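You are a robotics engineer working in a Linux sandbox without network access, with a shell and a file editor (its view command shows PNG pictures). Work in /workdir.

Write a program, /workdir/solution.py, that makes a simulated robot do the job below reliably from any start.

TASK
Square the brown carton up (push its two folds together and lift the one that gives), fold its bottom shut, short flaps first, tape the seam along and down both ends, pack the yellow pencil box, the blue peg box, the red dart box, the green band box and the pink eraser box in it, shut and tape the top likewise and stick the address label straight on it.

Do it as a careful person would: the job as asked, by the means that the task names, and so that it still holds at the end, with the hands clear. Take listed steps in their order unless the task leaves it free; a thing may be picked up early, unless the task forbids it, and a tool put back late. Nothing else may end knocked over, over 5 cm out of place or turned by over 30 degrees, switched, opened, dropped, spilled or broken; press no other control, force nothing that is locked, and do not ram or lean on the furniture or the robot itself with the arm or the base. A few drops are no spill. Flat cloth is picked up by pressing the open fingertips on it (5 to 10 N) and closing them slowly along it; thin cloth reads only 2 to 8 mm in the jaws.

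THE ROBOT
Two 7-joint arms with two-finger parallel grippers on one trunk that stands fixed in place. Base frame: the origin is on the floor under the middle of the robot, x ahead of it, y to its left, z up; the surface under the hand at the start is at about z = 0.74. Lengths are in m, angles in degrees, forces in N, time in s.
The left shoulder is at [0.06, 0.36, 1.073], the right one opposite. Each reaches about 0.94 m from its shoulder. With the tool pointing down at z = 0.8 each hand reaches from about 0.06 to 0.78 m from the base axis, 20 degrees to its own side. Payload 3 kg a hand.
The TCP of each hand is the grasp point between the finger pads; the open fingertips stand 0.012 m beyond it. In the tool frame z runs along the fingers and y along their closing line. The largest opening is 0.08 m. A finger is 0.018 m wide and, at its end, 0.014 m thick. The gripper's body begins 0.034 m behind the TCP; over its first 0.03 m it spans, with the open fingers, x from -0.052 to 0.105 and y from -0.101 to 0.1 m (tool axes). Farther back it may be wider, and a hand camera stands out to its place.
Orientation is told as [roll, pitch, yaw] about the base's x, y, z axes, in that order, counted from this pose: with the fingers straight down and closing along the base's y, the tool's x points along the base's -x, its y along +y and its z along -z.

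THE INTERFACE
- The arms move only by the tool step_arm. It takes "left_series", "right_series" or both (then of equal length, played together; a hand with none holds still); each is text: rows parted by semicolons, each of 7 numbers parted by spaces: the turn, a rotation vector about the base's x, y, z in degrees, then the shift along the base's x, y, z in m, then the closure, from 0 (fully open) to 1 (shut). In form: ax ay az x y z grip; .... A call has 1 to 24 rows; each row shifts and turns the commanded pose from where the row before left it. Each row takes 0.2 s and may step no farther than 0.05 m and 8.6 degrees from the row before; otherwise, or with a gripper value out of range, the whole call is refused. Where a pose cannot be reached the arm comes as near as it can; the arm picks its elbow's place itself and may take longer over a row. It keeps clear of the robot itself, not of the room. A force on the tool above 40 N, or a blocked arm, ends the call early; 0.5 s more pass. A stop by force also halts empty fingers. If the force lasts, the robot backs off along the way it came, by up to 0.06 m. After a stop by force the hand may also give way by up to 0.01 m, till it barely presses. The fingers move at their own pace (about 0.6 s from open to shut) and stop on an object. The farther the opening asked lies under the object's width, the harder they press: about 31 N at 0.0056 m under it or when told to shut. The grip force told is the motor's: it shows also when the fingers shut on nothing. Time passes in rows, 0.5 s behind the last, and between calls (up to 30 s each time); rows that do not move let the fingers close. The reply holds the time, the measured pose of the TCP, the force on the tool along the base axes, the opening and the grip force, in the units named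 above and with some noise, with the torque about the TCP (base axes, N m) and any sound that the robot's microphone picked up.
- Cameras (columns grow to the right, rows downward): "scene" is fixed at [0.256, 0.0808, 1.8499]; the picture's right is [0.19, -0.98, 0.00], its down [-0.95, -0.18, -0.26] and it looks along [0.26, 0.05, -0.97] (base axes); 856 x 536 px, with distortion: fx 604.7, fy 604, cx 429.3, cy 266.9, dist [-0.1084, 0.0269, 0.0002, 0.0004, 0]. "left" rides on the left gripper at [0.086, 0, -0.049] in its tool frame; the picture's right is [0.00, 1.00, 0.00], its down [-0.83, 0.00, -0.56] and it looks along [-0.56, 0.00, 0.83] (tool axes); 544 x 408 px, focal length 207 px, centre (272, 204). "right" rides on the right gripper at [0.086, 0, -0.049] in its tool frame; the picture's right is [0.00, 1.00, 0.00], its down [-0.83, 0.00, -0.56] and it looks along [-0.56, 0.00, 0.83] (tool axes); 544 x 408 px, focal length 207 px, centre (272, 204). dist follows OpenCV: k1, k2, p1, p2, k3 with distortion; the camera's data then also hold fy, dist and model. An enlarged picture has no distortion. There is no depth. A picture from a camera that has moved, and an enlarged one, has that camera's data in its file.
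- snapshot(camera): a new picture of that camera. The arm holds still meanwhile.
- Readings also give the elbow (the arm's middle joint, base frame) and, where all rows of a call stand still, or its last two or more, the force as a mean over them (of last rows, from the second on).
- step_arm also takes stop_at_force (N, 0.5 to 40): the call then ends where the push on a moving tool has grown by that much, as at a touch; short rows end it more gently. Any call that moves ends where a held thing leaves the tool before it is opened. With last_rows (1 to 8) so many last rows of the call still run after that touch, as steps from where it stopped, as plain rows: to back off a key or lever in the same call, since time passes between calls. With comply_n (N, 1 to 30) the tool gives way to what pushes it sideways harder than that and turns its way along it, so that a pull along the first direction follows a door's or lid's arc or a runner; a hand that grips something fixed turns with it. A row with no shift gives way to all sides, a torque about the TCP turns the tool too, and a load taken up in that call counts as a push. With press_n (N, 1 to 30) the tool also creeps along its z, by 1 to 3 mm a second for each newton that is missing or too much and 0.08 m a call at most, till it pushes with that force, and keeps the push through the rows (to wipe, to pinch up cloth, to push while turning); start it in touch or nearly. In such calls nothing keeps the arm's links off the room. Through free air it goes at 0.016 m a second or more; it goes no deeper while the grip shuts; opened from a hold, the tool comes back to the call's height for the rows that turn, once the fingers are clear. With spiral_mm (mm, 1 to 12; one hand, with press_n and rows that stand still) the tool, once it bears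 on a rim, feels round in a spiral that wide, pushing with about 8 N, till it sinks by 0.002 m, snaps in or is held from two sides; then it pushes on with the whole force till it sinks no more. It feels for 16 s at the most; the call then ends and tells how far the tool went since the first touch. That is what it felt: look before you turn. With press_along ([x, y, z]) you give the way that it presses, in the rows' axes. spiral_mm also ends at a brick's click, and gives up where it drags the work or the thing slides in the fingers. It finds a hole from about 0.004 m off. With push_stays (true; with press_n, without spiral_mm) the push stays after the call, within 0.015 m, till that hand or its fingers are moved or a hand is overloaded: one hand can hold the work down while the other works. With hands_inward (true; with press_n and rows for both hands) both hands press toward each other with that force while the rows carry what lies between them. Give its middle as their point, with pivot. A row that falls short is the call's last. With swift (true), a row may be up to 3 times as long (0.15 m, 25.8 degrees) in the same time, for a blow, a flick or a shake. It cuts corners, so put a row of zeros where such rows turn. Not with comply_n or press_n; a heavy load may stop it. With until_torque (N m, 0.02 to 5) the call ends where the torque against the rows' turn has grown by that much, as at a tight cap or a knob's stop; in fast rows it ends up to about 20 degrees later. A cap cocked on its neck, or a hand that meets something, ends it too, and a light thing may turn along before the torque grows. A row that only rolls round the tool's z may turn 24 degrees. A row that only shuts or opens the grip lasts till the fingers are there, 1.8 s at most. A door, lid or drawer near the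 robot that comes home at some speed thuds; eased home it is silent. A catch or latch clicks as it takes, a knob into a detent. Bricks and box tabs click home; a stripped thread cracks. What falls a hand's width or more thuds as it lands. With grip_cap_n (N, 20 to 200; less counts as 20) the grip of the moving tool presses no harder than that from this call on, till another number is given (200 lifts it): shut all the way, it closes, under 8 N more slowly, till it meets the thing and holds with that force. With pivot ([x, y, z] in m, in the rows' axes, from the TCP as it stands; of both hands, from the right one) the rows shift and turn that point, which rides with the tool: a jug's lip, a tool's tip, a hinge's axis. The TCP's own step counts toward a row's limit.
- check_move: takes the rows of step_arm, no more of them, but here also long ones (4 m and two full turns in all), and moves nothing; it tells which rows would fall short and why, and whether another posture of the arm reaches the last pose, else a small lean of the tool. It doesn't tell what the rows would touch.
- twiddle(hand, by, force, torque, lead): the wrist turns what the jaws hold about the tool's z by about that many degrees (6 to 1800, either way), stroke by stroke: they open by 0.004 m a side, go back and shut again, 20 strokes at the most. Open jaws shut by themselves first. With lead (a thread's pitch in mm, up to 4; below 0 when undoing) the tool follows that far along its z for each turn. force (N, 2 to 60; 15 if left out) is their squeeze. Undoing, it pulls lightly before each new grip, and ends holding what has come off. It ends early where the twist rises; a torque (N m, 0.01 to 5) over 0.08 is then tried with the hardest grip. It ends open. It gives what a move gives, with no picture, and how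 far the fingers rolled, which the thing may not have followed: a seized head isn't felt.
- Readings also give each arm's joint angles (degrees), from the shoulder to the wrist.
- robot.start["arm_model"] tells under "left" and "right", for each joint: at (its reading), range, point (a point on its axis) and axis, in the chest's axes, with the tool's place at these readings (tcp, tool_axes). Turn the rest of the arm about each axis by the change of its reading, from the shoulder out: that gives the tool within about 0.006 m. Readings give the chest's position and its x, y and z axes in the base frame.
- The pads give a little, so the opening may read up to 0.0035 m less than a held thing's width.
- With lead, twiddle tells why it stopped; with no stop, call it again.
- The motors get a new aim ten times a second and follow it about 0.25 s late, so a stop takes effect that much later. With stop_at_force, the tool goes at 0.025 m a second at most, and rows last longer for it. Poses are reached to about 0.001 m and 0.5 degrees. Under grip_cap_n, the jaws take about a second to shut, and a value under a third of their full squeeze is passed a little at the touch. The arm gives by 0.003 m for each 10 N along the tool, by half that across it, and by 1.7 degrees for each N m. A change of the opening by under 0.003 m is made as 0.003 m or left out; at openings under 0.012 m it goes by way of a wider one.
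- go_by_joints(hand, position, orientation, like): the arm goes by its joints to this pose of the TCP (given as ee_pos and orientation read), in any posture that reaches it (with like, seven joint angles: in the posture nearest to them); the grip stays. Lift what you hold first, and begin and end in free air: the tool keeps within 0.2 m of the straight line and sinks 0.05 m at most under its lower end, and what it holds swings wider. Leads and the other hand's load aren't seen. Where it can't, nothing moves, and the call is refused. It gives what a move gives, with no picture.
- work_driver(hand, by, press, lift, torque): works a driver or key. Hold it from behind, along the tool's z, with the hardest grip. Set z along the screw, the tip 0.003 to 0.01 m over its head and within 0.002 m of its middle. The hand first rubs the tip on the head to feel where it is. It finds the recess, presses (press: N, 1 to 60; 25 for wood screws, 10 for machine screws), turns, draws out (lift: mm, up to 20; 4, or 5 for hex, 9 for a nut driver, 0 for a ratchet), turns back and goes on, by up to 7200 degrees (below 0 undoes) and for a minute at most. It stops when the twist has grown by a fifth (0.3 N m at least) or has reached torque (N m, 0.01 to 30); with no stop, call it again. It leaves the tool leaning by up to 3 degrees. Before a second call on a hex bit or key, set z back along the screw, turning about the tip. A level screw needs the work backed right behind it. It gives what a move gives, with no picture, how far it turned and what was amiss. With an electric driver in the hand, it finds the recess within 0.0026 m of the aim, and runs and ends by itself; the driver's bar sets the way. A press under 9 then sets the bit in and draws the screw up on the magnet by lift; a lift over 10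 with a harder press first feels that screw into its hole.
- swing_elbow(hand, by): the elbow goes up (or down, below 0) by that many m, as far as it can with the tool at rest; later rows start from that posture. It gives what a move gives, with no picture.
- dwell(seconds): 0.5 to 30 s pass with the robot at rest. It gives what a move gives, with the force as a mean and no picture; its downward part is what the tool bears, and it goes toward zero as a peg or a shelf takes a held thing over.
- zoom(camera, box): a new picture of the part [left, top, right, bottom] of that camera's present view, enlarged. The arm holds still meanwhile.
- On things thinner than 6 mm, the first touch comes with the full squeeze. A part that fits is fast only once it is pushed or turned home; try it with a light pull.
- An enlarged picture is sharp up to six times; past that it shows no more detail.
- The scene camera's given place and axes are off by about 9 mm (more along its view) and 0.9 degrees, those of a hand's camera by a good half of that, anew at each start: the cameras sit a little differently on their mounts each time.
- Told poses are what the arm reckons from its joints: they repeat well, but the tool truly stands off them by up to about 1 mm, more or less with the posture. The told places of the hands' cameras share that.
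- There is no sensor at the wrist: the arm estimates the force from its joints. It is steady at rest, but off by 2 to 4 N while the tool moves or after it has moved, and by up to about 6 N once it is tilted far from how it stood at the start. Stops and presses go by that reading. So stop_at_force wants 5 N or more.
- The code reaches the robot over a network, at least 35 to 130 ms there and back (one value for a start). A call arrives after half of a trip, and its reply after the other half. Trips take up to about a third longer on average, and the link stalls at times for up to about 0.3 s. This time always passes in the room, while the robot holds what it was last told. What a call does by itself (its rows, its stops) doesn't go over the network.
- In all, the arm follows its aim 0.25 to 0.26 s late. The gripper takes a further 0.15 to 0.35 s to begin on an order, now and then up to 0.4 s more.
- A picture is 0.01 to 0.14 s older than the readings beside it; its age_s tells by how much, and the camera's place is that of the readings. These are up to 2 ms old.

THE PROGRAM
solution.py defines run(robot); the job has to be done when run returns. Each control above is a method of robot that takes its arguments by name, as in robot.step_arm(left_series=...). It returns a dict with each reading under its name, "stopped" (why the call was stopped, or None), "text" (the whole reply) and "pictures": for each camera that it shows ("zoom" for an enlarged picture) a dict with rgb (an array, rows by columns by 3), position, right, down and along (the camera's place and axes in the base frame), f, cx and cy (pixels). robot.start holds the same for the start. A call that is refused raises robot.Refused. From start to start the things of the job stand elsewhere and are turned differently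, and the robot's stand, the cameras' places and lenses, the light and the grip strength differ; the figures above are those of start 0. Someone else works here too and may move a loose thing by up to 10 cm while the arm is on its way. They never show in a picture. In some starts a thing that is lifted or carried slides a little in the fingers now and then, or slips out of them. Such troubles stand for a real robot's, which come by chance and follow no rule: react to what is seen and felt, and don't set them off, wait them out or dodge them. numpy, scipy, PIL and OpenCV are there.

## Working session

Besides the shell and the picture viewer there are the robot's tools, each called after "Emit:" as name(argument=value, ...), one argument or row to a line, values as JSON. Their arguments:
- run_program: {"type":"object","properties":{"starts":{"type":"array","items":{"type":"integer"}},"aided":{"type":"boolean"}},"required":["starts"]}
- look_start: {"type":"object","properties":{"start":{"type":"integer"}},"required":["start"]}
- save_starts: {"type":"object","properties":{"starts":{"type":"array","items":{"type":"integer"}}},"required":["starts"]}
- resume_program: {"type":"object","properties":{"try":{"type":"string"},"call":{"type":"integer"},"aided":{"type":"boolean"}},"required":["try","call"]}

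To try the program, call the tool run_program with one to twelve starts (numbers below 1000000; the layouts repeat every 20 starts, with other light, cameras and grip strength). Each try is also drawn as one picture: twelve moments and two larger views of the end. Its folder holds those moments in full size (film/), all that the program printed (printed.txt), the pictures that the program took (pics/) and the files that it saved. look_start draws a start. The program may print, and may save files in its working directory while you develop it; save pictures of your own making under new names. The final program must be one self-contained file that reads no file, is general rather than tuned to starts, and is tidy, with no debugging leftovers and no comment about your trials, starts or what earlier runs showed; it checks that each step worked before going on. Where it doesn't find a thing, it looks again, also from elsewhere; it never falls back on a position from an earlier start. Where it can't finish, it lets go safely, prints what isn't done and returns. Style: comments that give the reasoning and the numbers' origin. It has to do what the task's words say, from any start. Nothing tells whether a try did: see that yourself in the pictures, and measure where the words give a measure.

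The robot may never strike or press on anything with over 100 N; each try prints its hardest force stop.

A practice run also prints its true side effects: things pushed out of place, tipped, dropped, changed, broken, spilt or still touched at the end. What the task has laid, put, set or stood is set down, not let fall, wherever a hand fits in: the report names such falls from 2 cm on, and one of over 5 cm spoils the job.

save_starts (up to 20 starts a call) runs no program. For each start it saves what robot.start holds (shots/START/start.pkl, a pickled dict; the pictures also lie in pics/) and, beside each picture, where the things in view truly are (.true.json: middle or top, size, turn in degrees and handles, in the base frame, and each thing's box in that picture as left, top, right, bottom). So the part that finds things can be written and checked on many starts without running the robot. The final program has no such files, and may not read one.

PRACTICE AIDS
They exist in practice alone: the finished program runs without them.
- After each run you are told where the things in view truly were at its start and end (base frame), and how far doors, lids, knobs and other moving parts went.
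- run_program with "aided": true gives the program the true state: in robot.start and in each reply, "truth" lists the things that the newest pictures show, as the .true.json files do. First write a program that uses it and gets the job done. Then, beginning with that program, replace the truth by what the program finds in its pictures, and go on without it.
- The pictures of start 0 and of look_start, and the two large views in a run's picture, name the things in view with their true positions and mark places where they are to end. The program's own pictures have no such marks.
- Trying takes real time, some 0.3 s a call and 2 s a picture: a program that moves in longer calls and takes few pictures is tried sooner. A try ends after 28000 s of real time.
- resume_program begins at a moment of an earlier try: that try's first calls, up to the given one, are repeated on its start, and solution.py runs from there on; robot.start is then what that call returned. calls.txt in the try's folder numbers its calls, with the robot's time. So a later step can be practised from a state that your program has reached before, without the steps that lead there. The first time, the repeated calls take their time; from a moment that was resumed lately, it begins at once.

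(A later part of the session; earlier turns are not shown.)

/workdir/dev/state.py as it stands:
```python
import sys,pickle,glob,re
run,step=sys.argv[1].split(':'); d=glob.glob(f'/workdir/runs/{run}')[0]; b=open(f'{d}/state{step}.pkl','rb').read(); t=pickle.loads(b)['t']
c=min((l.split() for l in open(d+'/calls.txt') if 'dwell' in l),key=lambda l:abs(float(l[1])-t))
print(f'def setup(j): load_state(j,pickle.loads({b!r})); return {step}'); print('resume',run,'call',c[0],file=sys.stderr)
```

View /workdir/pics/m.png

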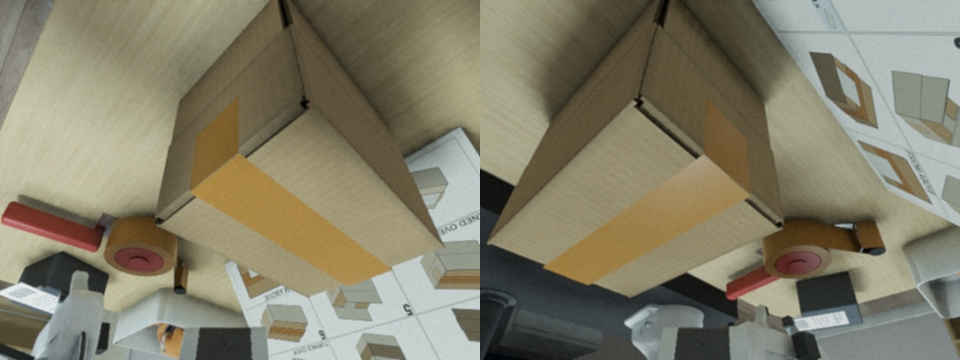

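```bash
cd /workdir; ls; ls dev; wc -l dev/*.py; cat dev/fin.sh; cat dev/mk.sh; ls runs | tail -12
```

```text
__pycache__
dev
pics
runs
shots
show_true.py
solution.py
start0
b.sh
cal.pkl
col.py
core.py
devlib.py
dry.py
dryall.sh
dryjob.py
e.sh
ed.py
fake.py
fallback1.py
fin.sh
head.py
job.py
job_c10.py
job_c11.py
keep.py
kin.py
last.py
lay.py
lg.sh
mk.sh
mont.py
motion.py
off.py
pv.py
rect.py
ref.pkl
run.py
st1.py
st2.py
state.py
stub.py
tbox.py
tcal.py
tcart2.py
tcarton.py
tfind.py
tgun.py
thandle.py
things.py
vis.py
vision.py
vision0.py
vision_c10.py
vision_c11.py
xlib.py
    58 dev/col.py
   192 dev/core.py
    53 dev/devlib.py
     3 dev/dry.py
    42 dev/dryjob.py
     5 dev/ed.py
    27 dev/fake.py
  1768 dev/fallback1.py
     5 dev/head.py
   824 dev/job.py
   688 dev/job_c10.py
   749 dev/job_c11.py
    45 dev/keep.py
    75 dev/kin.py
     3 dev/last.py
     6 dev/lay.py
    23 dev/mont.py
   203 dev/motion.py
    41 dev/off.py
    17 dev/pv.py
     6 dev/rect.py
    10 dev/run.py
    88 dev/st1.py
    49 dev/st2.py
     4 dev/state.py
    90 dev/stub.py
    13 dev/tbox.py
     7 dev/tcal.py
    16 dev/tcart2.py
    22 dev/tcarton.py
    26 dev/tfind.py
    16 dev/tgun.py
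    14 dev/thandle.py
    98 dev/things.py
     9 dev/vis.py
   495 dev/vision.py
   105 dev/vision0.py
   440 dev/vision_c10.py
   468 dev/vision_c11.py
   119 dev/xlib.py
  6922 total
#!/bin/bash
# final build
cd /workdir; cat dev/head.py dev/core.py dev/motion.py dev/things.py dev/vision.py dev/job.py dev/run.py | grep -v '# DEV$' > solution.py; python3 -m py_compile solution.py; python3 -m pyflakes solution.py 2>/dev/null; wc -l solution.py
#!/bin/bash
# development build: stdin may override things (LAST, def setup(job) -> index of first step); STATE=run:step resumes from a saved state
cd /workdir; { cat dev/core.py dev/motion.py dev/things.py dev/vision.py dev/devlib.py dev/stub.py dev/job.py; echo; echo 'Eyes=TrueEyes; LAST=99; TRIES=5
def setup(j): return 0'
if [ -n "$STATE" ]; then python3 dev/state.py $STATE; fi
cat -; cat <<'F'
def run(robot):
    j=Job(robot); j.eyes.job=j; k=setup(j)
    for i,(name,step) in enumerate(j.steps()):
        if i<k or i>LAST: continue
        j.now=name; t=robot.dwell(seconds=.5)['time']; print('##',i,name,f"t={t:.0f}")
        if not globals().get('DRY'): pickle.dump(dump_state(j,t),open(f'state{i}.pkl','wb'))
        if not j.carry_out(name,step,TRIES): print('ABORT'); return
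F
} > solution.py
096_start107
097_start107
098_start107
099_start108
099_start109
099_start110
099_start111
100_start110
101_start110
102_start110
103_start110
104_start110
```

```bash
cd /workdir; cat dev/head.py dev/core.py dev/motion.py
```

```text
"""Square, fold, tape, pack and label a carton with two arms, guided by the cameras on the hands.

The file runs from the bottom of things to the top: geometry, a model of the arms, moves that keep
clear of the room, the things' sizes, finding them in pictures, and the steps of the job.
"""
import math
from contextlib import suppress
from functools import cached_property
from itertools import combinations, islice, permutations

import cv2
import numpy as np
from scipy.optimize import least_squares
from scipy.spatial.transform import Rotation

# ---------------------------------------------------------------- geometry

X, Y, Z = np.eye(3)
DOWN = np.diag([-1.0, 1.0, -1.0])  # tool axes at roll = pitch = yaw = 0
TABLE = 0.74


def vec(*values):
    return np.array(values, float)


def unit(v):
    return np.asarray(v, float) / np.linalg.norm(v)


def sin(degrees):
    return np.sin(np.radians(degrees))


def cos(degrees):
    return np.cos(np.radians(degrees))


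def heading(degrees):
    return vec(cos(degrees), sin(degrees), 0)


def bearing(way):
    return np.degrees(np.arctan2(way[1], way[0]))


def wrap(degrees, period=360):
    return (degrees + period / 2) % period - period / 2


def rot(axis, degrees):
    return Rotation.from_rotvec(unit(axis) * np.radians(degrees)).as_matrix()


def turn_between(a, b):
    """Rotation vector (degrees, base axes) that takes the axes a to the axes b."""
    return Rotation.from_matrix(b @ np.swapaxes(a, -1, -2)).as_rotvec(degrees=True)


def tool_axes(z, x):
    """Tool axes with the fingers along z and the camera on the side of x."""
    z = unit(z)
    x = unit(x - z * (x @ z))
    return np.c_[x, np.cross(z, x), z]


def grid(xs, ys, zs):
    return np.array([(x, y, z) for x in xs for y in ys for z in zs], float)


def split(start, goal, step, turn):
    """Poses after start up to goal, in equal steps of at most step m and turn degrees."""
    w = turn_between(start[1], goal[1])
    n = max(1, math.ceil(max(np.linalg.norm(goal[0] - start[0]) / step, np.linalg.norm(w) / turn) - 1e-6))
    return n, lambda f: (start[0] + (goal[0] - start[0]) * f,
                         Rotation.from_rotvec(w * f, degrees=True).as_matrix() @ start[1])


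class Failed(Exception):
    """A step did not work; the text says what was seen or felt."""


class NoWay(Failed):
    """No clear way leads to a pose; nothing has moved."""


# ---------------------------------------------------------------- arm model
# step_arm keeps the arms off each other but not off the room, and the room's wall runs
# close by the left shoulder. So the program carries a model of the arms and chooses, before
# each stretch of work, a posture from which that stretch stays clear of everything.

# Link lengths and ranges are those of robot.start["arm_model"] with all joints turned to zero.
JOINT_LOW = vec(-164, -99, -164, 6, -164, -33, -209)
JOINT_HIGH = vec(164, 99, 164, 174, 164, 179, 119)
UPPER_ARM, FOREARM, WRIST = vec(0.0825, 0, 0.316), vec(-0.0825, 0, 0.384), vec(-0.088, 0, 0.207)

# Balls (x, y, z, radius) that fill the right arm's outline, link by link; the left arm is its
# mirror image. Each list is told from the joint that carries it, the last from the TCP.
LINK_BALLS = [np.array(balls) for balls in (
    [(0, 0.06, 0, 0.062), (0, -0.06, 0, 0.062), (0, 0, -0.1, 0.062)],
    [(0, 0, 0.1, 0.062), (0, 0, 0.16, 0.06), (0, 0, 0.22, 0.06)],
    [(0, 0.068, 0, 0.056), (0, 0, 0, 0.056), (0, -0.068, 0, 0.056), (-0.05, 0, -0.04, 0.055)],
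    [(-0.05, 0, 0.04, 0.055), (-0.0825, 0, 0.1, 0.06), (-0.0825, 0, 0.16, 0.06)],
    [(0, 0.04, -0.18, 0.05), (0, 0.075, -0.13, 0.035), (0, 0.09, -0.08, 0.033), (0, 0.075, 0, 0.055)],
    [(0, 0, 0, 0.052), (-0.045, 0, 0, 0.05), (-0.088, 0, -0.035, 0.048), (-0.088, 0, 0.01, 0.048)],
    [(0, y, z, 0.024) for y in (-0.08, -0.04, 0, 0.04, 0.08) for z in (-0.056, -0.085)]
    + [(0.092, 0, -0.066, 0.026), (-0.04, 0, -0.063, 0.02), (0, 0, -0.125, 0.046), (0, 0, -0.16, 0.046)])]
SHOULDER_BALLS = 6  # so many of them make up the shoulder and the upper arm,
ARM_BALLS = 21  # and so many the arm without its hand


def about(axis, degrees):
    """Stack of rotations about the y (1) or z (2) axis."""
    c, s = cos(degrees), sin(degrees)
    m = np.zeros(np.shape(c) + (3, 3))
    i, j = (axis + 1) % 3, (axis + 2) % 3
    m[..., axis, axis], m[..., i, i], m[..., j, j], m[..., j, i], m[..., i, j] = 1, c, c, s, -s
    return m


def joint_margin(q):
    return np.minimum(q - JOINT_LOW, JOINT_HIGH - q).min(-1)


class Arm:
    """One arm: its model, the pose it was last told and what it carries."""

    def __init__(self, name, chest):
        self.name = name
        self.sign = 1 if name == "right" else -1
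        self.shoulder = chest + vec(0.06, -0.36 * self.sign, 0)
        self.thing, self.held = None, 0.0  # the name and the width of what the hand holds
        self.load = np.zeros((0, 4))  # balls round it, in tool axes
        self.pose = self.grip = None  # as last told
        self.joints = self.measured = self.force = self.moment = self.width = self.squeeze = None  # as last read

    def carry(self, thing=None, balls=()):
        """Note what the hand holds from now on, or that it is empty."""
        self.thing, self.held, self.load = thing, self.width if thing else 0.0, np.reshape(balls, (-1, 4))

    def links(self, q):
        """Origin and axes of each link, for any stack of postures."""
        axes, R = [], np.eye(3)
        for i in range(7):
            R = R @ (about(1, q[..., i]) if i % 2 else about(2, self.sign * q[..., i]))
            axes.append(R)
        shoulder = self.shoulder + np.zeros(q.shape[:-1] + (3,))
        elbow = shoulder + axes[2] @ UPPER_ARM
        wrist = elbow + axes[3] @ FOREARM
        return [shoulder, shoulder, elbow, elbow, wrist, wrist, wrist + axes[5] @ WRIST], axes

    def balls(self, q):
        """Centres and radii of the balls round the arm and its load."""
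        sets = [b * vec(1, self.sign, 1, 1) for b in LINK_BALLS]
        sets[-1] = np.r_[sets[-1], [(0, k * (self.width / 2 + 0.005), -0.005, 0.017) for k in (1, -1)], self.load]
        centres = [o[..., None, :] + b[:, :3] @ np.swapaxes(R, -1, -2) for o, R, b in zip(*self.links(q), sets)]
        return np.concatenate(centres, -2), np.concatenate(sets)[:, 3]

    def postures(self, pose):
        """All postures that reach a pose, in closed form, for every second degree of the last joint."""
        q7 = np.arange(JOINT_LOW[6], JOINT_HIGH[6], 2.0)
        hand = pose[1] @ about(2, -self.sign * q7)
        reach = pose[0] - self.shoulder - hand @ WRIST
        upper, fore = np.linalg.norm(UPPER_ARM), np.linalg.norm(FOREARM)
        with np.errstate(invalid="ignore"):  # out of reach gives NaN, which the last line drops
            q4 = np.degrees(np.arccos(((reach ** 2).sum(1) - upper ** 2 - fore ** 2) / (2 * upper * fore))
                            + np.arcsin(UPPER_ARM[0] / upper) - np.arcsin(FOREARM[0] / fore))
            a, b = about(1, -q4) @ UPPER_ARM + FOREARM, np.einsum("nji,nj->ni", hand, reach)
            roll = np.degrees(np.arcsin(-b[:, 1] / a[:, 0]))
            found = []
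            for q5 in (roll, 180 - roll):
                q6 = np.degrees(np.arctan2(a[:, 0] * cos(q5), a[:, 2]) - np.arctan2(b[:, 0], b[:, 2]))
                m = hand @ np.swapaxes(about(1, q4) @ about(2, q5) @ about(1, q6), 1, 2)
                for k in (1, -1):
                    q1, q2, q3 = np.degrees([np.arctan2(k * m[:, 1, 2], k * m[:, 0, 2]), k * np.arccos(m[:, 2, 2]),
                                             np.arctan2(k * m[:, 2, 1], -k * m[:, 2, 0])])
                    found.append(np.c_[wrap(np.c_[self.sign * q1, q2, self.sign * q3, q4, self.sign * q5, q6]), q7])
            found = np.concatenate(found)
            return found[joint_margin(found) > 0]

    def follow(self, q, poses):
        """Postures along a path of rows, which the arm follows with the least turning of its joints."""
        path = [q]
        for start, goal in zip(poses, poses[1:]):
            n, at = split(start, goal, 0.04, 8)
            for k in range(1, n + 1):
                p, R = at(k / n)
                for _ in range(2):
                    origins, axes = self.links(q)
                    spin = np.stack([A[..., 1] if i % 2 else self.sign * A[..., 2] for i, A in enumerate(axes)], -2)
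                    lever = origins[6][..., None, :] - np.stack(origins[:1] * 3 + origins[3:], -2)
                    J = np.concatenate([np.cross(spin, lever), spin], -1)
                    error = np.concatenate([p - origins[6], np.radians(turn_between(axes[6], R))], -1)
                    gain = np.linalg.solve(np.swapaxes(J, -1, -2) @ J + 1e-5 * np.eye(6), error[..., None])
                    q = q + np.degrees(J @ gain)[..., 0]
                path.append(q)
        return np.stack(path, -2)


# ---------------------------------------------------------------- moving


def gap(a, b):
    """Least distance between two sets of balls, for each posture of the first."""
    apart = np.linalg.norm(a[0][..., :, None, :] - b[0], axis=-1)
    return (apart - a[1][:, None] - b[1]).min((-1, -2))


class Mover:
    """The robot's controls in terms of poses (TCP, tool axes), with the checks that they lack."""

    def __init__(self, robot):
        self.robot = robot
        reading = robot.dwell(seconds=0.5)
        self.left, self.right = (Arm(name, np.array(reading["chest position"])) for name in ("left", "right"))
        self.arms = (self.left, self.right)
        self.sounds = []
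        self.wall = 0.51  # y of the room's wall: just beside the left shoulder till it has been seen
        self.leaflet = 0.62  # x of the leaflet's foot, likewise at its nearest
        self.blocks = {}  # things that stand in the way, as (lowest corner, highest corner)
        self.trails = {arm: [] for arm in self.arms}  # the postures that each arm last came through
        self.seen = {}  # where each loose thing was last seen or held
        self.read(reading)
        for arm in self.arms:
            arm.pose = arm.measured
            arm.grip = 1.0 if arm.squeeze > 5 else float(np.clip(1 - arm.width / 0.08, 0, 1))

    def read(self, reply):
        for arm in self.arms:
            turn = Rotation.from_euler("xyz", reply[arm.name + "_orientation"], degrees=True)
            arm.measured = (np.array(reply[arm.name + "_ee_pos"]), turn.as_matrix() @ DOWN)
            arm.joints = np.array(reply[arm.name + "_joint angles"])
            arm.force = np.array(reply[arm.name + "_ft_force"])
            arm.moment = np.array(reply[arm.name + "_moment"])
            arm.width, arm.squeeze = reply[arm.name + "_width"], reply[arm.name + "_gripper_force"]
        for line in reply["text"].split("\n"):
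            if line.startswith("heard"):
                self.sounds += line.split(":", 1)[1].replace(",", " ").split()
        return reply

    def other(self, arm):
        return self.right if arm is self.left else self.left

    def check(self, stopped, moved=()):
        """After a call: raise what went wrong in it."""
        if stopped:
            for arm in moved:
                arm.pose = arm.measured
        for arm in self.arms:
            if arm.thing and (arm.width < arm.held / 2 - 0.002 or arm in moved and "left the tool" in (stopped or "")):
                thing, self.seen[arm.thing] = arm.thing, vec(*arm.measured[0][:2], TABLE + 0.02)
                arm.carry()
                raise Failed(f"the {thing} has slipped out of the fingers")
        if stopped:
            raise Failed("the arm was stopped: " + stopped)

    def wait(self, seconds=0.5):
        self.check(self.read(self.robot.dwell(seconds=seconds))["stopped"])

    def rows(self, ways, step=0.045, turn=8.0):
        """Take one hand, or both in step, through poses (TCP, axes[, closure]), by so many m and degrees a row."""
        ways = {arm: [way] if isinstance(way, tuple) else way for arm, way in ways.items()}
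        lines = {arm: [] for arm in ways}
        for i in range(len(next(iter(ways.values())))):
            legs = {arm: split(lines[arm][-1] if i else arm.pose, way[i], step, turn) for arm, way in ways.items()}
            n = max(leg[0] for leg in legs.values())
            for arm, way in ways.items():
                grip = way[i][2] if len(way[i]) > 2 else lines[arm][-1][2] if i else arm.grip
                lines[arm] += [(*legs[arm][1](k / n), grip) for k in range(1, n + 1)]
        self.audit(lines)  # DEV
        for first in range(0, len(next(iter(lines.values()))), 24):
            series = {}
            for arm, line in lines.items():
                text = []
                for p, R, arm.grip in line[first:first + 24]:
                    text.append(" ".join(f"{v:.6f}" for v in (*turn_between(arm.pose[1], R), *(p - arm.pose[0]), arm.grip)))
                    arm.pose = (p, R)
                series[arm.name + "_series"] = "; ".join(text)
            self.check(self.read(self.robot.step_arm(**series))["stopped"], lines)

    def line(self, arm, poses, **options):
        self.rows({arm: poses}, **options)

    def shift(self, arm, by, **options):
        self.line(arm, (arm.pose[0] + by, arm.pose[1]), **options)

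    def jaws(self, arm, opening):
        """Set the opening (m) and wait for the fingers."""
        self.line(arm, (*arm.pose, max(0, 1 - opening / 0.08)))
        self.wait()

    def off_leaflet(self, points):
        """Distance from the leaflet, a sheet of 0.297 m that leans back by 27 degrees."""
        x, z = points[..., 0], points[..., 2] - TABLE
        return np.maximum(cos(27) * (self.leaflet - x) + sin(27) * z, z - 0.297 * cos(27))

    def room(self, arm, q, in_transit, against=None):
        """Clearance of postures, 1 being ample and 0 a touch or a joint at its end.

        At work the hand is meant to be near things, so then only the arm is kept off them.
        against gives postures of the other arm, where it will not stay as it is.
        """
        centres, radii = arm.balls(q)
        x, y, z = np.moveaxis(centres, -1, 0)
        free = self.off_leaflet(centres)
        free = np.minimum(free, z - TABLE - 0.08)  # the label feeder is the tallest of the low things
        free = np.minimum(free, x + 0.2)  # what stands behind the robot is never seen
        for low, high in self.blocks.values():
            free = np.minimum(free, np.linalg.norm(np.clip(centres, low, high) - centres, axis=-1))
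        free = (free - radii)[..., :None if in_transit else ARM_BALLS].min(-1)
        own = np.linalg.norm(centres[..., ARM_BALLS - 4:, None, :] - centres[..., None, :SHOULDER_BALLS, :], axis=-1)
        own = (own - radii[ARM_BALLS - 4:, None] - radii[:SHOULDER_BALLS]).min((-1, -2))
        other = self.other(arm)
        apart = np.min([gap((centres, radii), other.balls(p)) for p in ([other.joints] if against is None else against)], 0)
        # Nearer than about 0.02 m to itself the robot swings an elbow away, on the left into the wall.
        return np.stack([joint_margin(q) / 20, (self.wall - (y + radii).max(-1)) / 0.025, free / 0.03,
                         (own - 0.015) / 0.04, (apart - 0.02) / 0.04])

    def is_clear(self, arm, postures):
        """Whether the straight way in joint space through postures is free. Its ends may lie near things."""
        if min(map(joint_margin, postures[1:])) < 2:
            return False
        way = np.concatenate([np.linspace(a, b, 4 + int(np.abs(b - a).max() / 5)) for a, b in zip(postures, postures[1:])])
        tcp = arm.links(way)[0][6]
        gone = np.r_[0, np.cumsum(np.linalg.norm(np.diff(tcp, axis=0), axis=1))]
        room = self.room(arm, way, True)[1:]
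        needed = np.minimum(0.4, np.minimum(room[:, :1] + gone / 0.15, room[:, -1:] + (gone[-1] - gone) / 0.15))
        return (room > needed - 0.1).all() and tcp[:, 2].min() > min(tcp[0, 2], tcp[-1, 2]) - 0.03

    def choose(self, arm, poses, against=None):
        """Postures for the first pose, ranked by the clearance on the rows through the others."""
        q = arm.postures(poses[0])
        q = q[(np.abs(q[:, 0]) < 100) & (np.abs(q[:, 2]) < 130)]  # upper arm neither behind the back nor wrung
        if not len(q):
            return q, q[:, 0]
        q = q[::max(1, len(q) // 70)]
        path = arm.follow(q, poses)
        keep = np.unique(np.linspace(0, path.shape[1] - 1, 12).round().astype(int))
        clear = np.minimum(self.room(arm, path[:, keep], False, against).min((0, 2)), joint_margin(path).min(1) / 20)
        # A joint that whirls on a short row tells of a singular posture, where the model can't be trusted.
        clear = np.minimum(clear, (32 - np.abs(np.diff(path, axis=1)).max((1, 2), initial=0)) / 16)
        order = np.argsort(np.abs(q - arm.joints).sum(1) / 2000 + np.abs(q[:, 2]) / 300 - np.minimum(clear, 1))
        return q[order], clear[order]

    def reach(self, arm, poses, against=None):
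        """Go through free air to the first pose, in a posture that suits the rows through the others."""
        poses = [poses] if isinstance(poses, tuple) else poses
        options, clear = self.choose(arm, poses, against)
        goals = options[clear > max(0, clear.max(initial=0) - 0.35)][:6]
        self.plan_note(arm, options, clear, poses, against)  # DEV
        for _ in range(3):
            ways = self.ways(arm, goals, poses[0])
            way = next((w for w in ways if self.is_clear(arm, [arm.joints] + w)), None)
            if way is None:
                break
            self.trails[arm] = [arm.joints] + way[:-1]
            try:
                for q in way:
                    self.swing(arm, q)
                return
            except self.robot.Refused as refusal:
                print("  !refused", refusal, np.round(arm.joints), np.round(q))  # DEV
                goals = goals[np.abs(goals - way[-1]).max(1) > 10]
        raise NoWay(f"the {arm.name} arm finds no clear way to {np.round(poses[0][0], 2)}")

    def swing(self, arm, goal):
        """Go straight in joint space, in pieces so nearly straight for the tool that go_by_joints keeps to them."""
        start = arm.joints
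        origins, axes = arm.links(start + (goal - start) * np.linspace(0, 1, 9)[:, None])
        tcp, R = origins[6], axes[6][-1]
        if np.linalg.norm(tcp - np.linspace(tcp[0], tcp[-1], 9), axis=1).max() < 0.12 and \
                tcp[:, 2].min() > min(tcp[0, 2], tcp[-1, 2]) - 0.03 and np.abs(goal - start).max() < 150:
            angles = Rotation.from_matrix(R @ DOWN).as_euler("xyz", degrees=True)
            try:
                reply = self.read(self.robot.go_by_joints(
                    hand=arm.name, position=tcp[-1].tolist(), orientation=angles.tolist(), like=goal.tolist()))
            except self.robot.Refused:  # it refuses wide turns of a loaded hand, but not their halves
                if np.abs(goal - start).max() < 25:
                    raise
            else:
                arm.pose = (tcp[-1], R)
                self.way_note(arm, goal)  # DEV
                return self.check(reply["stopped"], [arm])
        self.swing(arm, (start + goal) / 2)
        self.swing(arm, goal)

    def ways(self, arm, goals, pose):
        """Ways to the goal postures: straight, over higher poses, back by the last way, by ever wider detours."""
        yield from ([q] for q in goals)
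        for rise in (0.06, 0.12, 0.2):
            above_start = arm.follow(arm.joints, [arm.pose, (arm.pose[0] + rise * Z, arm.pose[1])])[-1]
            for q in goals:
                above_goal = arm.follow(q, [pose, (pose[0] + rise * Z, pose[1])])[-1]
                yield from ([above_goal, q], [above_start, q], [above_start, above_goal, q])
        yield from (self.trails[arm][::-1] + [q] for q in goals)
        chance = np.random.default_rng(0)
        for spread in np.linspace(8, 50, 120):
            for q in goals[:3]:
                ends = [arm.follow(p, [at, (at[0] + 0.05 * Z, at[1])])[-1] for p, at in ((arm.joints, arm.pose), (q, pose))]
                yield [ends[0], np.mean(ends, 0) + chance.normal(0, spread, 7), ends[1], q]
```

```bash
cd /workdir; cat dev/things.py dev/run.py; sed -n 1,260p dev/job.py
```

```text
# ---------------------------------------------------------------- the things of the job
# Sizes are those of this carton, these boxes, this gun and this label, in m.

LONG, SHORT, CARD, FLAP = 0.2, 0.14, 0.0035, 0.07  # walls from crease to crease, thickness, flaps
SHORT_CREASE, LONG_CREASE = 0.042, 0.0455  # the flaps' creases, from the middle of the walls
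SLIT = 0.003  # the flaps end so far short of their walls' folds
RIM = LONG_CREASE + FLAP  # from there to the edge of an unfolded flap
LID = LONG_CREASE + CARD  # and to the face of a shut end
# Length, width, height; the hue and least depth of its colour; its place in the carton, along the seam toward the robot.
BOXES = {
    "yellow pencil box": ((0.094, 0.046, 0.020), (84, 0.6), -0.045),
    "blue peg box": ((0.080, 0.044, 0.032), (-132, 0.4), 0.003),
    "red dart box": ((0.090, 0.034, 0.022), (5, 0.4), 0.048),
    "green band box": ((0.054, 0.046, 0.034), (150, 0.3), -0.043),
    "pink eraser box": ((0.050, 0.040, 0.026), (-28, 0.2), 0.045),
}
TRAY_RIM = TABLE + 0.012
LABEL_LENGTH, LABEL_WIDTH = 0.114, 0.076
FEEDER_WIDTH, FEEDER_TOP, FEEDER_SETBACK = 0.12, TABLE + 0.075, 0.026  # its middle lies behind the label's
# The gun is told from its roller: along the handle toward the head, across it toward the roll.
GUN_GRIP = (-0.174, 0.034)  # as near to its middle of mass as the handle goes
GUN_TINT = (9, 0.4, 21)  # hue, least depth and spread of its red, which reaches halfway to the tape's orange
GUN_HANDLE = 0.022  # its thickness between the jaws
GUN_MIDDLE = TABLE + 0.028  # height of the handle's middle where it lies on its side
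GUN_BALLS = [(0, 0, 0.03), (-0.04, 0.02, 0.03), (-0.104, 0.059, 0.058), (-0.23, 0.034, 0.02), (-0.275, 0.034, 0.02)]
# Its red parts, told from the grip: the rounded handle with its bracket, and the face of the hub.
GUN_RED = [np.r_[[(x, 0.0115 * cos(a), 0.0115 * sin(a)) for x in (-0.116, 0.016) for a in range(0, 360, 30)],
                 grid((0.003, 0.016), (-0.008, 0.008), (-0.024,))],
           np.array([vec(0.0724, 0.027, 0.026) + 0.036 * heading(a) for a in range(0, 360, 15)])]
# The wrist leans toward the head by 8 degrees, which keeps its joints off their ends while taping.
GUN_IN_HAND = (rot(Y, -8) @ vec(GUN_GRIP[0], -GUN_GRIP[1], 0), rot(Y, -8))  # roller and axes, in tool axes
FLAT, LYING, STANDING = "flat", "lying", "standing"


class Carton:
    """The carton: flat or lying on a short wall, with the end in work toward the robot, or standing with it up.

    u points to that end, s along the long walls (when it stands, toward the robot), n across them (then
    to the right), and m along the short walls, skew degrees off n. flaps[end, side] holds the folds:
    end 0 is the one in work, and the sides are those toward s, -s, n and -n.
    """

    def __init__(self, x, y, yaw, skew, stance, flaps=np.zeros((2, 4))):
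        self.x, self.y, self.yaw, self.skew, self.stance = x, y, yaw, skew, stance
        self.flaps = np.array(flaps, float)
        self.depth = LID - CARD / 2 if self.flaps[1].min() > 80 else RIM  # to the other end
        front = -heading(yaw)
        right = vec(-front[1], front[0], 0)
        if stance == STANDING:
            self.u, self.s, self.n, height = Z, front, right, self.depth
        elif stance == LYING:
            self.u, self.s, self.n = front, right * sin(skew) - Z * cos(skew), right * cos(skew) + Z * sin(skew)
            height = CARD + LONG / 2 * cos(skew)
        else:
            self.u, self.s, self.n, height = front, right, Z, CARD + SHORT / 2 * cos(skew)
        self.m = self.n * cos(skew) + self.s * sin(skew)
        self.centre = vec(x, y, TABLE + height)
        self.axes = np.c_[self.s, self.n, self.u]
        self.top = self.centre + self.u * LID

    def but(self, **changes):
        return Carton(**{**{k: getattr(self, k) for k in ("x", "y", "yaw", "skew", "stance", "flaps")}, **changes})

    def is_near(self, other, distance, degrees):
        return self.stance == other.stance and np.linalg.norm(self.centre - other.centre) < distance \
            and abs(wrap(self.yaw - other.yaw, 180)) < degrees

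    def folded(self, sides, degrees):
        flaps = self.flaps.copy()
        flaps[0, sides] = degrees
        return self.but(flaps=flaps)

    def wall(self, side):
        """Middle of a wall's inner face, the way along it, its inward normal, its length and its flaps' crease."""
        k = 1 - 2 * (side % 2)
        if side < 2:
            outward = self.s * cos(self.skew) - self.n * sin(self.skew)
            return self.centre + k * self.s * LONG / 2, self.m, -k * outward, SHORT, SHORT_CREASE
        return self.centre + k * self.m * SHORT / 2, self.s, -k * self.n, LONG, LONG_CREASE

    def corners(self):
        reach = LID if self.flaps[0].min() > 80 else RIM
        box = grid((-LONG / 2 - CARD, LONG / 2 + CARD), (-SHORT / 2 - CARD, SHORT / 2 + CARD), (-self.depth, reach))
        return self.centre + box @ np.array([self.s, self.m, self.u])

    def slabs(self):
        """Walls and flaps, each as a corner and the three edges from there."""
        slabs = []
        for side in range(4):
            middle, way, inward, length, crease = self.wall(side)
            slabs.append((middle - way * length / 2 - self.u * crease, way * length, self.u * 2 * crease, -inward * CARD))
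            length -= 2 * SLIT
            for end, a in zip((self.u, -self.u), self.flaps[:, side]):
                slabs.append((middle - way * length / 2 + end * crease, way * length,
                              (end * cos(a) + inward * sin(a)) * FLAP, (end * sin(a) - inward * cos(a)) * CARD))
        return np.array(slabs)


def run(robot):
    job = Job(robot)
    steps = job.steps()
    for i, (name, step) in enumerate(steps):
        if not job.carry_out(name, step):
            print("Not done:", "; ".join(name for name, _ in steps[i:]))
            return
    print("Done: the carton is packed, taped and labelled.")


# ---------------------------------------------------------------- the job

TIP = vec(0, 0, 0.012)  # the fingertips, in tool axes,
TIP_EDGE = vec(0.009, 0, 0.012)  # and their edge on the camera's side
OPEN, SHUT = 0.0, 1.0
WORK_Y = 0.05  # here both arms reach all round the carton, between the tray and the gun


def closure(opening):
    return float(np.clip(1 - opening / 0.08, 0, 1))


def leaning(outward, degrees, camera):
    """Tool axes of a hand that points down, its wrist leaning toward outward."""
    return tool_axes(-outward * sin(degrees) - Z * cos(degrees), camera)


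def lowest_tip(R):
    """From the TCP to the lowest corner of the shut fingertips."""
    corners = grid((-0.009, 0.009), (-0.014, 0.014), (0.012,)) @ R.T
    return corners[corners[:, 2].argmin()]


def raised(pose, by):
    return (pose[0] + by * Z if np.isscalar(by) else pose[0] + by, *pose[1:])


def flap_edge(carton, side, along, degrees, radius=FLAP):
    """Point on the outer face of a flap that is folded in by degrees, radius from its crease.

    At the flap's edge it lies up to 0.002 m deep in the card: a fingertip that presses so on
    the edge leads the flap by friction, and keeps the light carton from sliding away.
    """
    middle, way, inward, _, crease = carton.wall(side)
    if radius == FLAP:
        radius -= min(0.002, 0.0012 * cos(degrees) / max(sin(degrees), 0.01))
    return (middle + way * along + Z * crease + radius * (inward * sin(degrees) + Z * cos(degrees))
            + CARD * (Z * sin(degrees) - inward * cos(degrees)))


def tumble(before, after, clearance, steps):
    """Rigid moves (a function of a pose each) that turn the carton over, just clear of the table."""
    (c0, axes0, corners), (c1, axes1) = before, after
    moves = []
    for f in np.linspace(0, 1, steps):
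        Q = Rotation.from_rotvec(turn_between(axes0, axes1) * f, degrees=True).as_matrix()
        c = c0 + (c1 - c0) * f
        c[2] = TABLE - ((corners - c0) @ Q.T)[:, 2].min() + clearance * min(1, 4 * f, 4 * (1 - f) + 0.1)
        moves.append(lambda pose, c=c, Q=Q: (c + Q @ (pose[0] - c0), Q @ pose[1], *pose[2:]))
    return moves


class Job(Mover):
    """The steps of the job. Each looks where its things are now, acts, and checks the outcome."""

    def __init__(self, robot):
        super().__init__(robot)
        self.eyes = Eyes(robot)
        self.carton, self.others = None, ()  # as it is expected, and as it may be if a move has gone wrong
        self.carton_view = self.work_x = self.lane = self.feeder = None
        self.gun_home = self.gun_in_hand = self.handle_at_grasp = self.box_home = self.label_axes = None
        self.strength = 20.0  # the right hand's squeeze in N: a weak one, till it has been read

    # -------- looking

    def park(self, arm):
        """Out of the other hand's way, high over its own side of the table."""
        spot = vec(0.45, -0.42 if arm is self.right else 0.32, 1.08)
        if np.linalg.norm(arm.pose[0] - spot) > 0.02:
            self.reach(arm, (spot, tool_axes(-Z, -X + 0.5 * arm.sign * Y)))

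    def view(self, arm, point, side, slant, distance, size):
        """A picture of what lies round point, from that distance, slant degrees off the vertical toward side."""
        # The fingers hide what lies over 55 degrees off the tool's axis; 25 is the middle of the rest.
        R = leaning(side, slant - 25, side)
        self.reach(arm, (point + distance * (side * sin(slant) + Z * cos(slant)) - R @ CAMERA_PLACE, R))
        return self.eyes.look(arm, point, size)

    def views_round(self, arm, name, facing, slant, distance, size):
        """Pictures of where a thing was last seen, from one side after another, as far as the arm gets there."""
        for turn in (0, -60, 60, -120, 120, 180):
            with suppress(NoWay):
                yield self.view(arm, self.seen[name], -heading(facing + turn * arm.sign), slant, distance, size)

    def search(self, arm, name, find, size, distance, facing=0):
        """Measure a thing from near by where it was last seen; if it is not there, look from farther off first."""
        def from_afar():
            with suppress(NoWay):
                self.park(arm)
                yield self.eyes.look(arm)
            for slant, turn in ((40, 0), (20, 0), (45, 30)):
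                yield from self.views_round(arm, name, facing + turn, slant, distance + 0.12, 1)

        def from_near(count):
            for found in filter(None, map(find, islice(self.views_round(arm, name, facing, 20, distance, size), count))):
                moved, self.seen[name] = np.linalg.norm((found[0] - self.seen[name])[:2]), found[0]
                if moved < size / 5:
                    return found

        if found := from_near(1):
            return found
        for rough in filter(None, map(find, from_afar())):
            if enlarged := find(self.eyes.look(arm, rough[0], size)):
                self.seen[name] = enlarged[0]
                return from_near(4) or enlarged
        raise Failed(f"the {name} is not to be seen")

    def keep(self, carton, *others):
        self.carton, self.others = carton, others
        corners = carton.corners()
        self.blocks["carton"] = (corners.min(0), corners.max(0))
        return carton

    def see_carton(self, arm, side=None, slant=25):
        """Measure the carton. A doubtful fit counts where it was expected, or where it shows from two sides."""
        expected = self.carton
        if expected.skew > 80:
            point, side, slant, distance, size = expected.centre, -X, 20, 0.3, 0.55
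        elif expected.stance != STANDING:  # its open end tells the most
            point, side, slant, distance, size = expected.centre + expected.u * 0.05, -X, 45, 0.32, 0.55
        else:
            point, distance, size = vec(expected.x, expected.y, expected.corners()[:, 2].max() - 0.04), 0.25, 0.44
            side = arm.sign * expected.n if side is None else side
        earlier = [expected]
        for turn, more in ((0, 0), (35 * arm.sign, 0.04), (-35 * arm.sign, 0.08), (0, 0.12)):
            try:
                self.carton_view = self.view(arm, point, rot(Z, turn) @ side, slant, distance + more, size + 3 * more)
            except NoWay:
                continue
            found, fit = self.eyes.carton(self.carton_view, [earlier[-1], *earlier[:-1][:1], *self.others])
            if fit > SURE or fit > LIKELY and any(found.is_near(carton, 0.012, 4) for carton in earlier):
                return self.keep(found)
            if fit > LIKELY:
                earlier.append(found)
        raise Failed(f"no {expected.stance} carton is to be seen")

    def survey(self):
        """Four pictures with each hand, well turned against each other, tell how the cameras sit and where things lie."""
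        views = []
        for arm in (self.right, self.left):
            out = -arm.sign * Y
            for spot, lean, by, camera in ((vec(0.40, 0, 1.10) + out * 0.12, X, 12, -X),
                                           (vec(0.50, 0, 1.02) + out * 0.14, out, 12, out - 0.5 * X),
                                           (vec(0.46, 0, 1.04) + out * 0.10, out, 10, -out - 0.5 * X)):
                self.reach(arm, (spot, leaning(lean, by, camera)))
                views.append(self.eyes.look(arm))
            self.park(arm)
            views.append(self.eyes.look(arm))
        self.keep(self.eyes.calibrate(views))
        self.wall, self.leaflet, tray = self.eyes.bounds(views)
        if not len(tray):
            raise Failed("the stock tray is not to be seen")
        for name in BOXES:
            found = self.eyes.box(views[-1], name) or self.eyes.box(views[-2], name)
            self.seen[name] = found[0] if found else tray.mean(0)
        right_side = {}
        for name, find in (("tape gun", self.eyes.gun), ("address label", self.eyes.label)):
            self.seen[name] = self.right.pose[0] * vec(1, 1, 0) + Z * TABLE
            right_side[name] = next(filter(None, map(find, views[:4])), None) or self.search(self.right, name, find, 0.5, 0.3)
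            self.seen[name] = right_side[name][0]
        self.park(self.right)
        label, ahead = right_side["address label"]
        self.feeder = (label + ahead * FEEDER_SETBACK, ahead)
        # The flat carton is 0.34 m wide, and the gun's roll stands out 0.095 m from its handle.
        low, high = self.seen["tape gun"][1] + 0.095 + 0.17, tray[:, 1].min() - 0.015 - 0.17
        self.work_x = float(np.clip(self.carton.x, 0.47, 0.52))
        self.lane = max((low + high) / 2 + 0.005, min(high - 0.035, WORK_Y))

    # -------- squaring

    def align_flat(self):
        """Slide the flat carton square before the robot, with room for a finger at each fold."""
        arm = self.left
        goal = Carton(self.work_x, self.lane, 0, 88, FLAT)
        for _ in range(8):
            carton = self.see_carton(arm)
            if carton.is_near(goal, 0.012, 4):
                return carton
            # Two fingertips 0.004 m deep (10 N) hold it better than the table does. They stand in line
            # with the creases, where it is equally thick under both.
            z, R = TABLE + 0.012 + TIP[2] - 0.004, rot(Z, wrap(carton.yaw, 180)) @ tool_axes(-Z, -Y)
            turn = float(np.clip(carton.yaw, -60, 60))
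            start, end = (vec(carton.x, carton.y, z), R, OPEN), (vec(goal.x, goal.y, z), rot(Z, -turn) @ R, OPEN)
            self.reach(arm, [raised(start, 0.08), start, end])
            self.line(arm, raised(start, 0.014))
            self.line(arm, start, step=0.006)
            self.show("drag", arm)  # DEV
            self.line(arm, [end, end], step=0.015, turn=5)
            self.show("dragged", arm)  # DEV
            self.shift(arm, Z * 0.08)
            self.keep(goal.but(yaw=carton.yaw - turn))
        raise Failed("the flat carton does not slide into place")

    def square(self):
        if self.carton.skew > 45:
            self.open_tube(self.align_flat())
            self.park(self.right)
            if self.see_carton(self.left).skew > 45:
                raise Failed("the carton has sprung back")

    def open_tube(self, flat):
        """Push the folds together, lift the left one, and press the tube on past square.

        The creases spring back by about 55 degrees, so it is taken to their end, 135 degrees.
        """
        e = -flat.s
        joint = vec(*(flat.centre - e * (LONG - SHORT) / 2)[:2], TABLE)  # the crease that stays on the table

        def folds(opened, rise, push, lift=0.002, slide=0.0):
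            out, foot = CARD * max(sin(rise), sin(opened - rise)) - push, joint + e * slide
            # The push opens the tube only if it bears close to the seam between the layers.
            left = foot + e * (LONG * cos(rise) + out) + Z * (LONG * sin(rise) + 0.0041 + lift)
            right = foot - e * (SHORT * cos(opened - rise) + out) + Z * (SHORT * sin(opened - rise) - 0.0028 + lift)
            # The hands lean out so far that their cameras stay clear of the upper walls.
            Rl, Rr = leaning(e, max(10, min(rise, opened / 2) - 15), -e), leaning(-e, np.clip(rise - 15, 0, 56), e)
            return {self.left: (left - Rl @ TIP_EDGE, Rl, 0.3), self.right: (right - Rr @ TIP_EDGE, Rr, 0.3)}

        def through(*states, step=0.015):
            self.rows({arm: [state[arm] for state in states] for arm in self.arms}, step=step)

        diamond = [folds(a, a / 2, 0) for a in np.linspace(32, 143, 26)[1:]]
        # As the tube springs back it is led over onto its short wall, and to the left, away from the gun.
        # The slide comes early, while the spring still holds it between the fingers.
        back = [folds(135 - 42 * f, 68 + 10 * f, 0, slide=0.09 * min(1, 1.6 * f)) for f in np.linspace(0, 1, 9)]
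        for arm in self.arms:
            self.reach(arm, [state[arm] for state in [folds(2, 0, -0.008, 0.08), folds(2, 0, 0, 0)] + diamond[::6] + back[::4]])
        self.keep(Carton(*(joint + e * 0.045)[:2], flat.yaw, 18, LYING), Carton(*(joint + e * 0.07)[:2], flat.yaw, 36, LYING),
                  flat, flat.but(skew=0), flat.but(skew=64))
        through(folds(2, 0, -0.008, 0.012), step=0.04)
        through(folds(2, 0, -0.008, 0.004), step=0.008)
        through(folds(2, 0, -0.008, 0), step=0.002)  # the fingertips all but touch the table
        through(folds(2, 0, 0.01, 0), step=0.006)  # the arms give: about 24 N
        self.show("push")  # DEV
        through(folds(10, 8, 0.01, 0), step=0.01)
        through(folds(16, 14, 0.002, 0), folds(24, 16, 0.001), folds(32, 18, 0), step=0.01)
        self.show("32")  # DEV
        try:
            through(*diamond)
        except Failed as failure:  # a fold that rides up a finger can jam there; backing off frees it
            print("!! diamond", failure)  # DEV
            apart = [np.linalg.norm(state[self.left][0] - self.left.pose[0]) for state in diamond]
            through(*diamond[np.argmin(apart):])
        self.show("143")  # DEV
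        through(*back)
        self.show("back")  # DEV
        self.shift(self.right, -e * 0.035, step=0.004)
        self.shift(self.left, e * 0.035, step=0.006)
        self.rows({arm: raised(arm.pose, Z * 0.14 * (arm is self.right) - arm.sign * e * 0.05) for arm in self.arms})

    def prop_up(self):
        """A tube that has been jolted sags under its own weight. A light push on its upper fold rights it."""
        arm, carton = self.left, self.carton
        e, R = -carton.m, leaning(-carton.m, 10, carton.m)
        foot = carton.centre + carton.s * LONG / 2 + e * SHORT / 2
        arc = [(foot + e * (LONG * cos(a) + CARD) + Z * (LONG * sin(a) - 0.01) - R @ TIP_EDGE, R, 0.3)
               for a in np.linspace(90 - carton.skew, 84, 6)]
        arc = [raised(arc[0], e * 0.02 + Z * 0.05), raised(arc[0], e * 0.015)] + arc + [raised(arc[-1], e * 0.03 + Z * 0.02)]
        self.reach(arm, arc)
```

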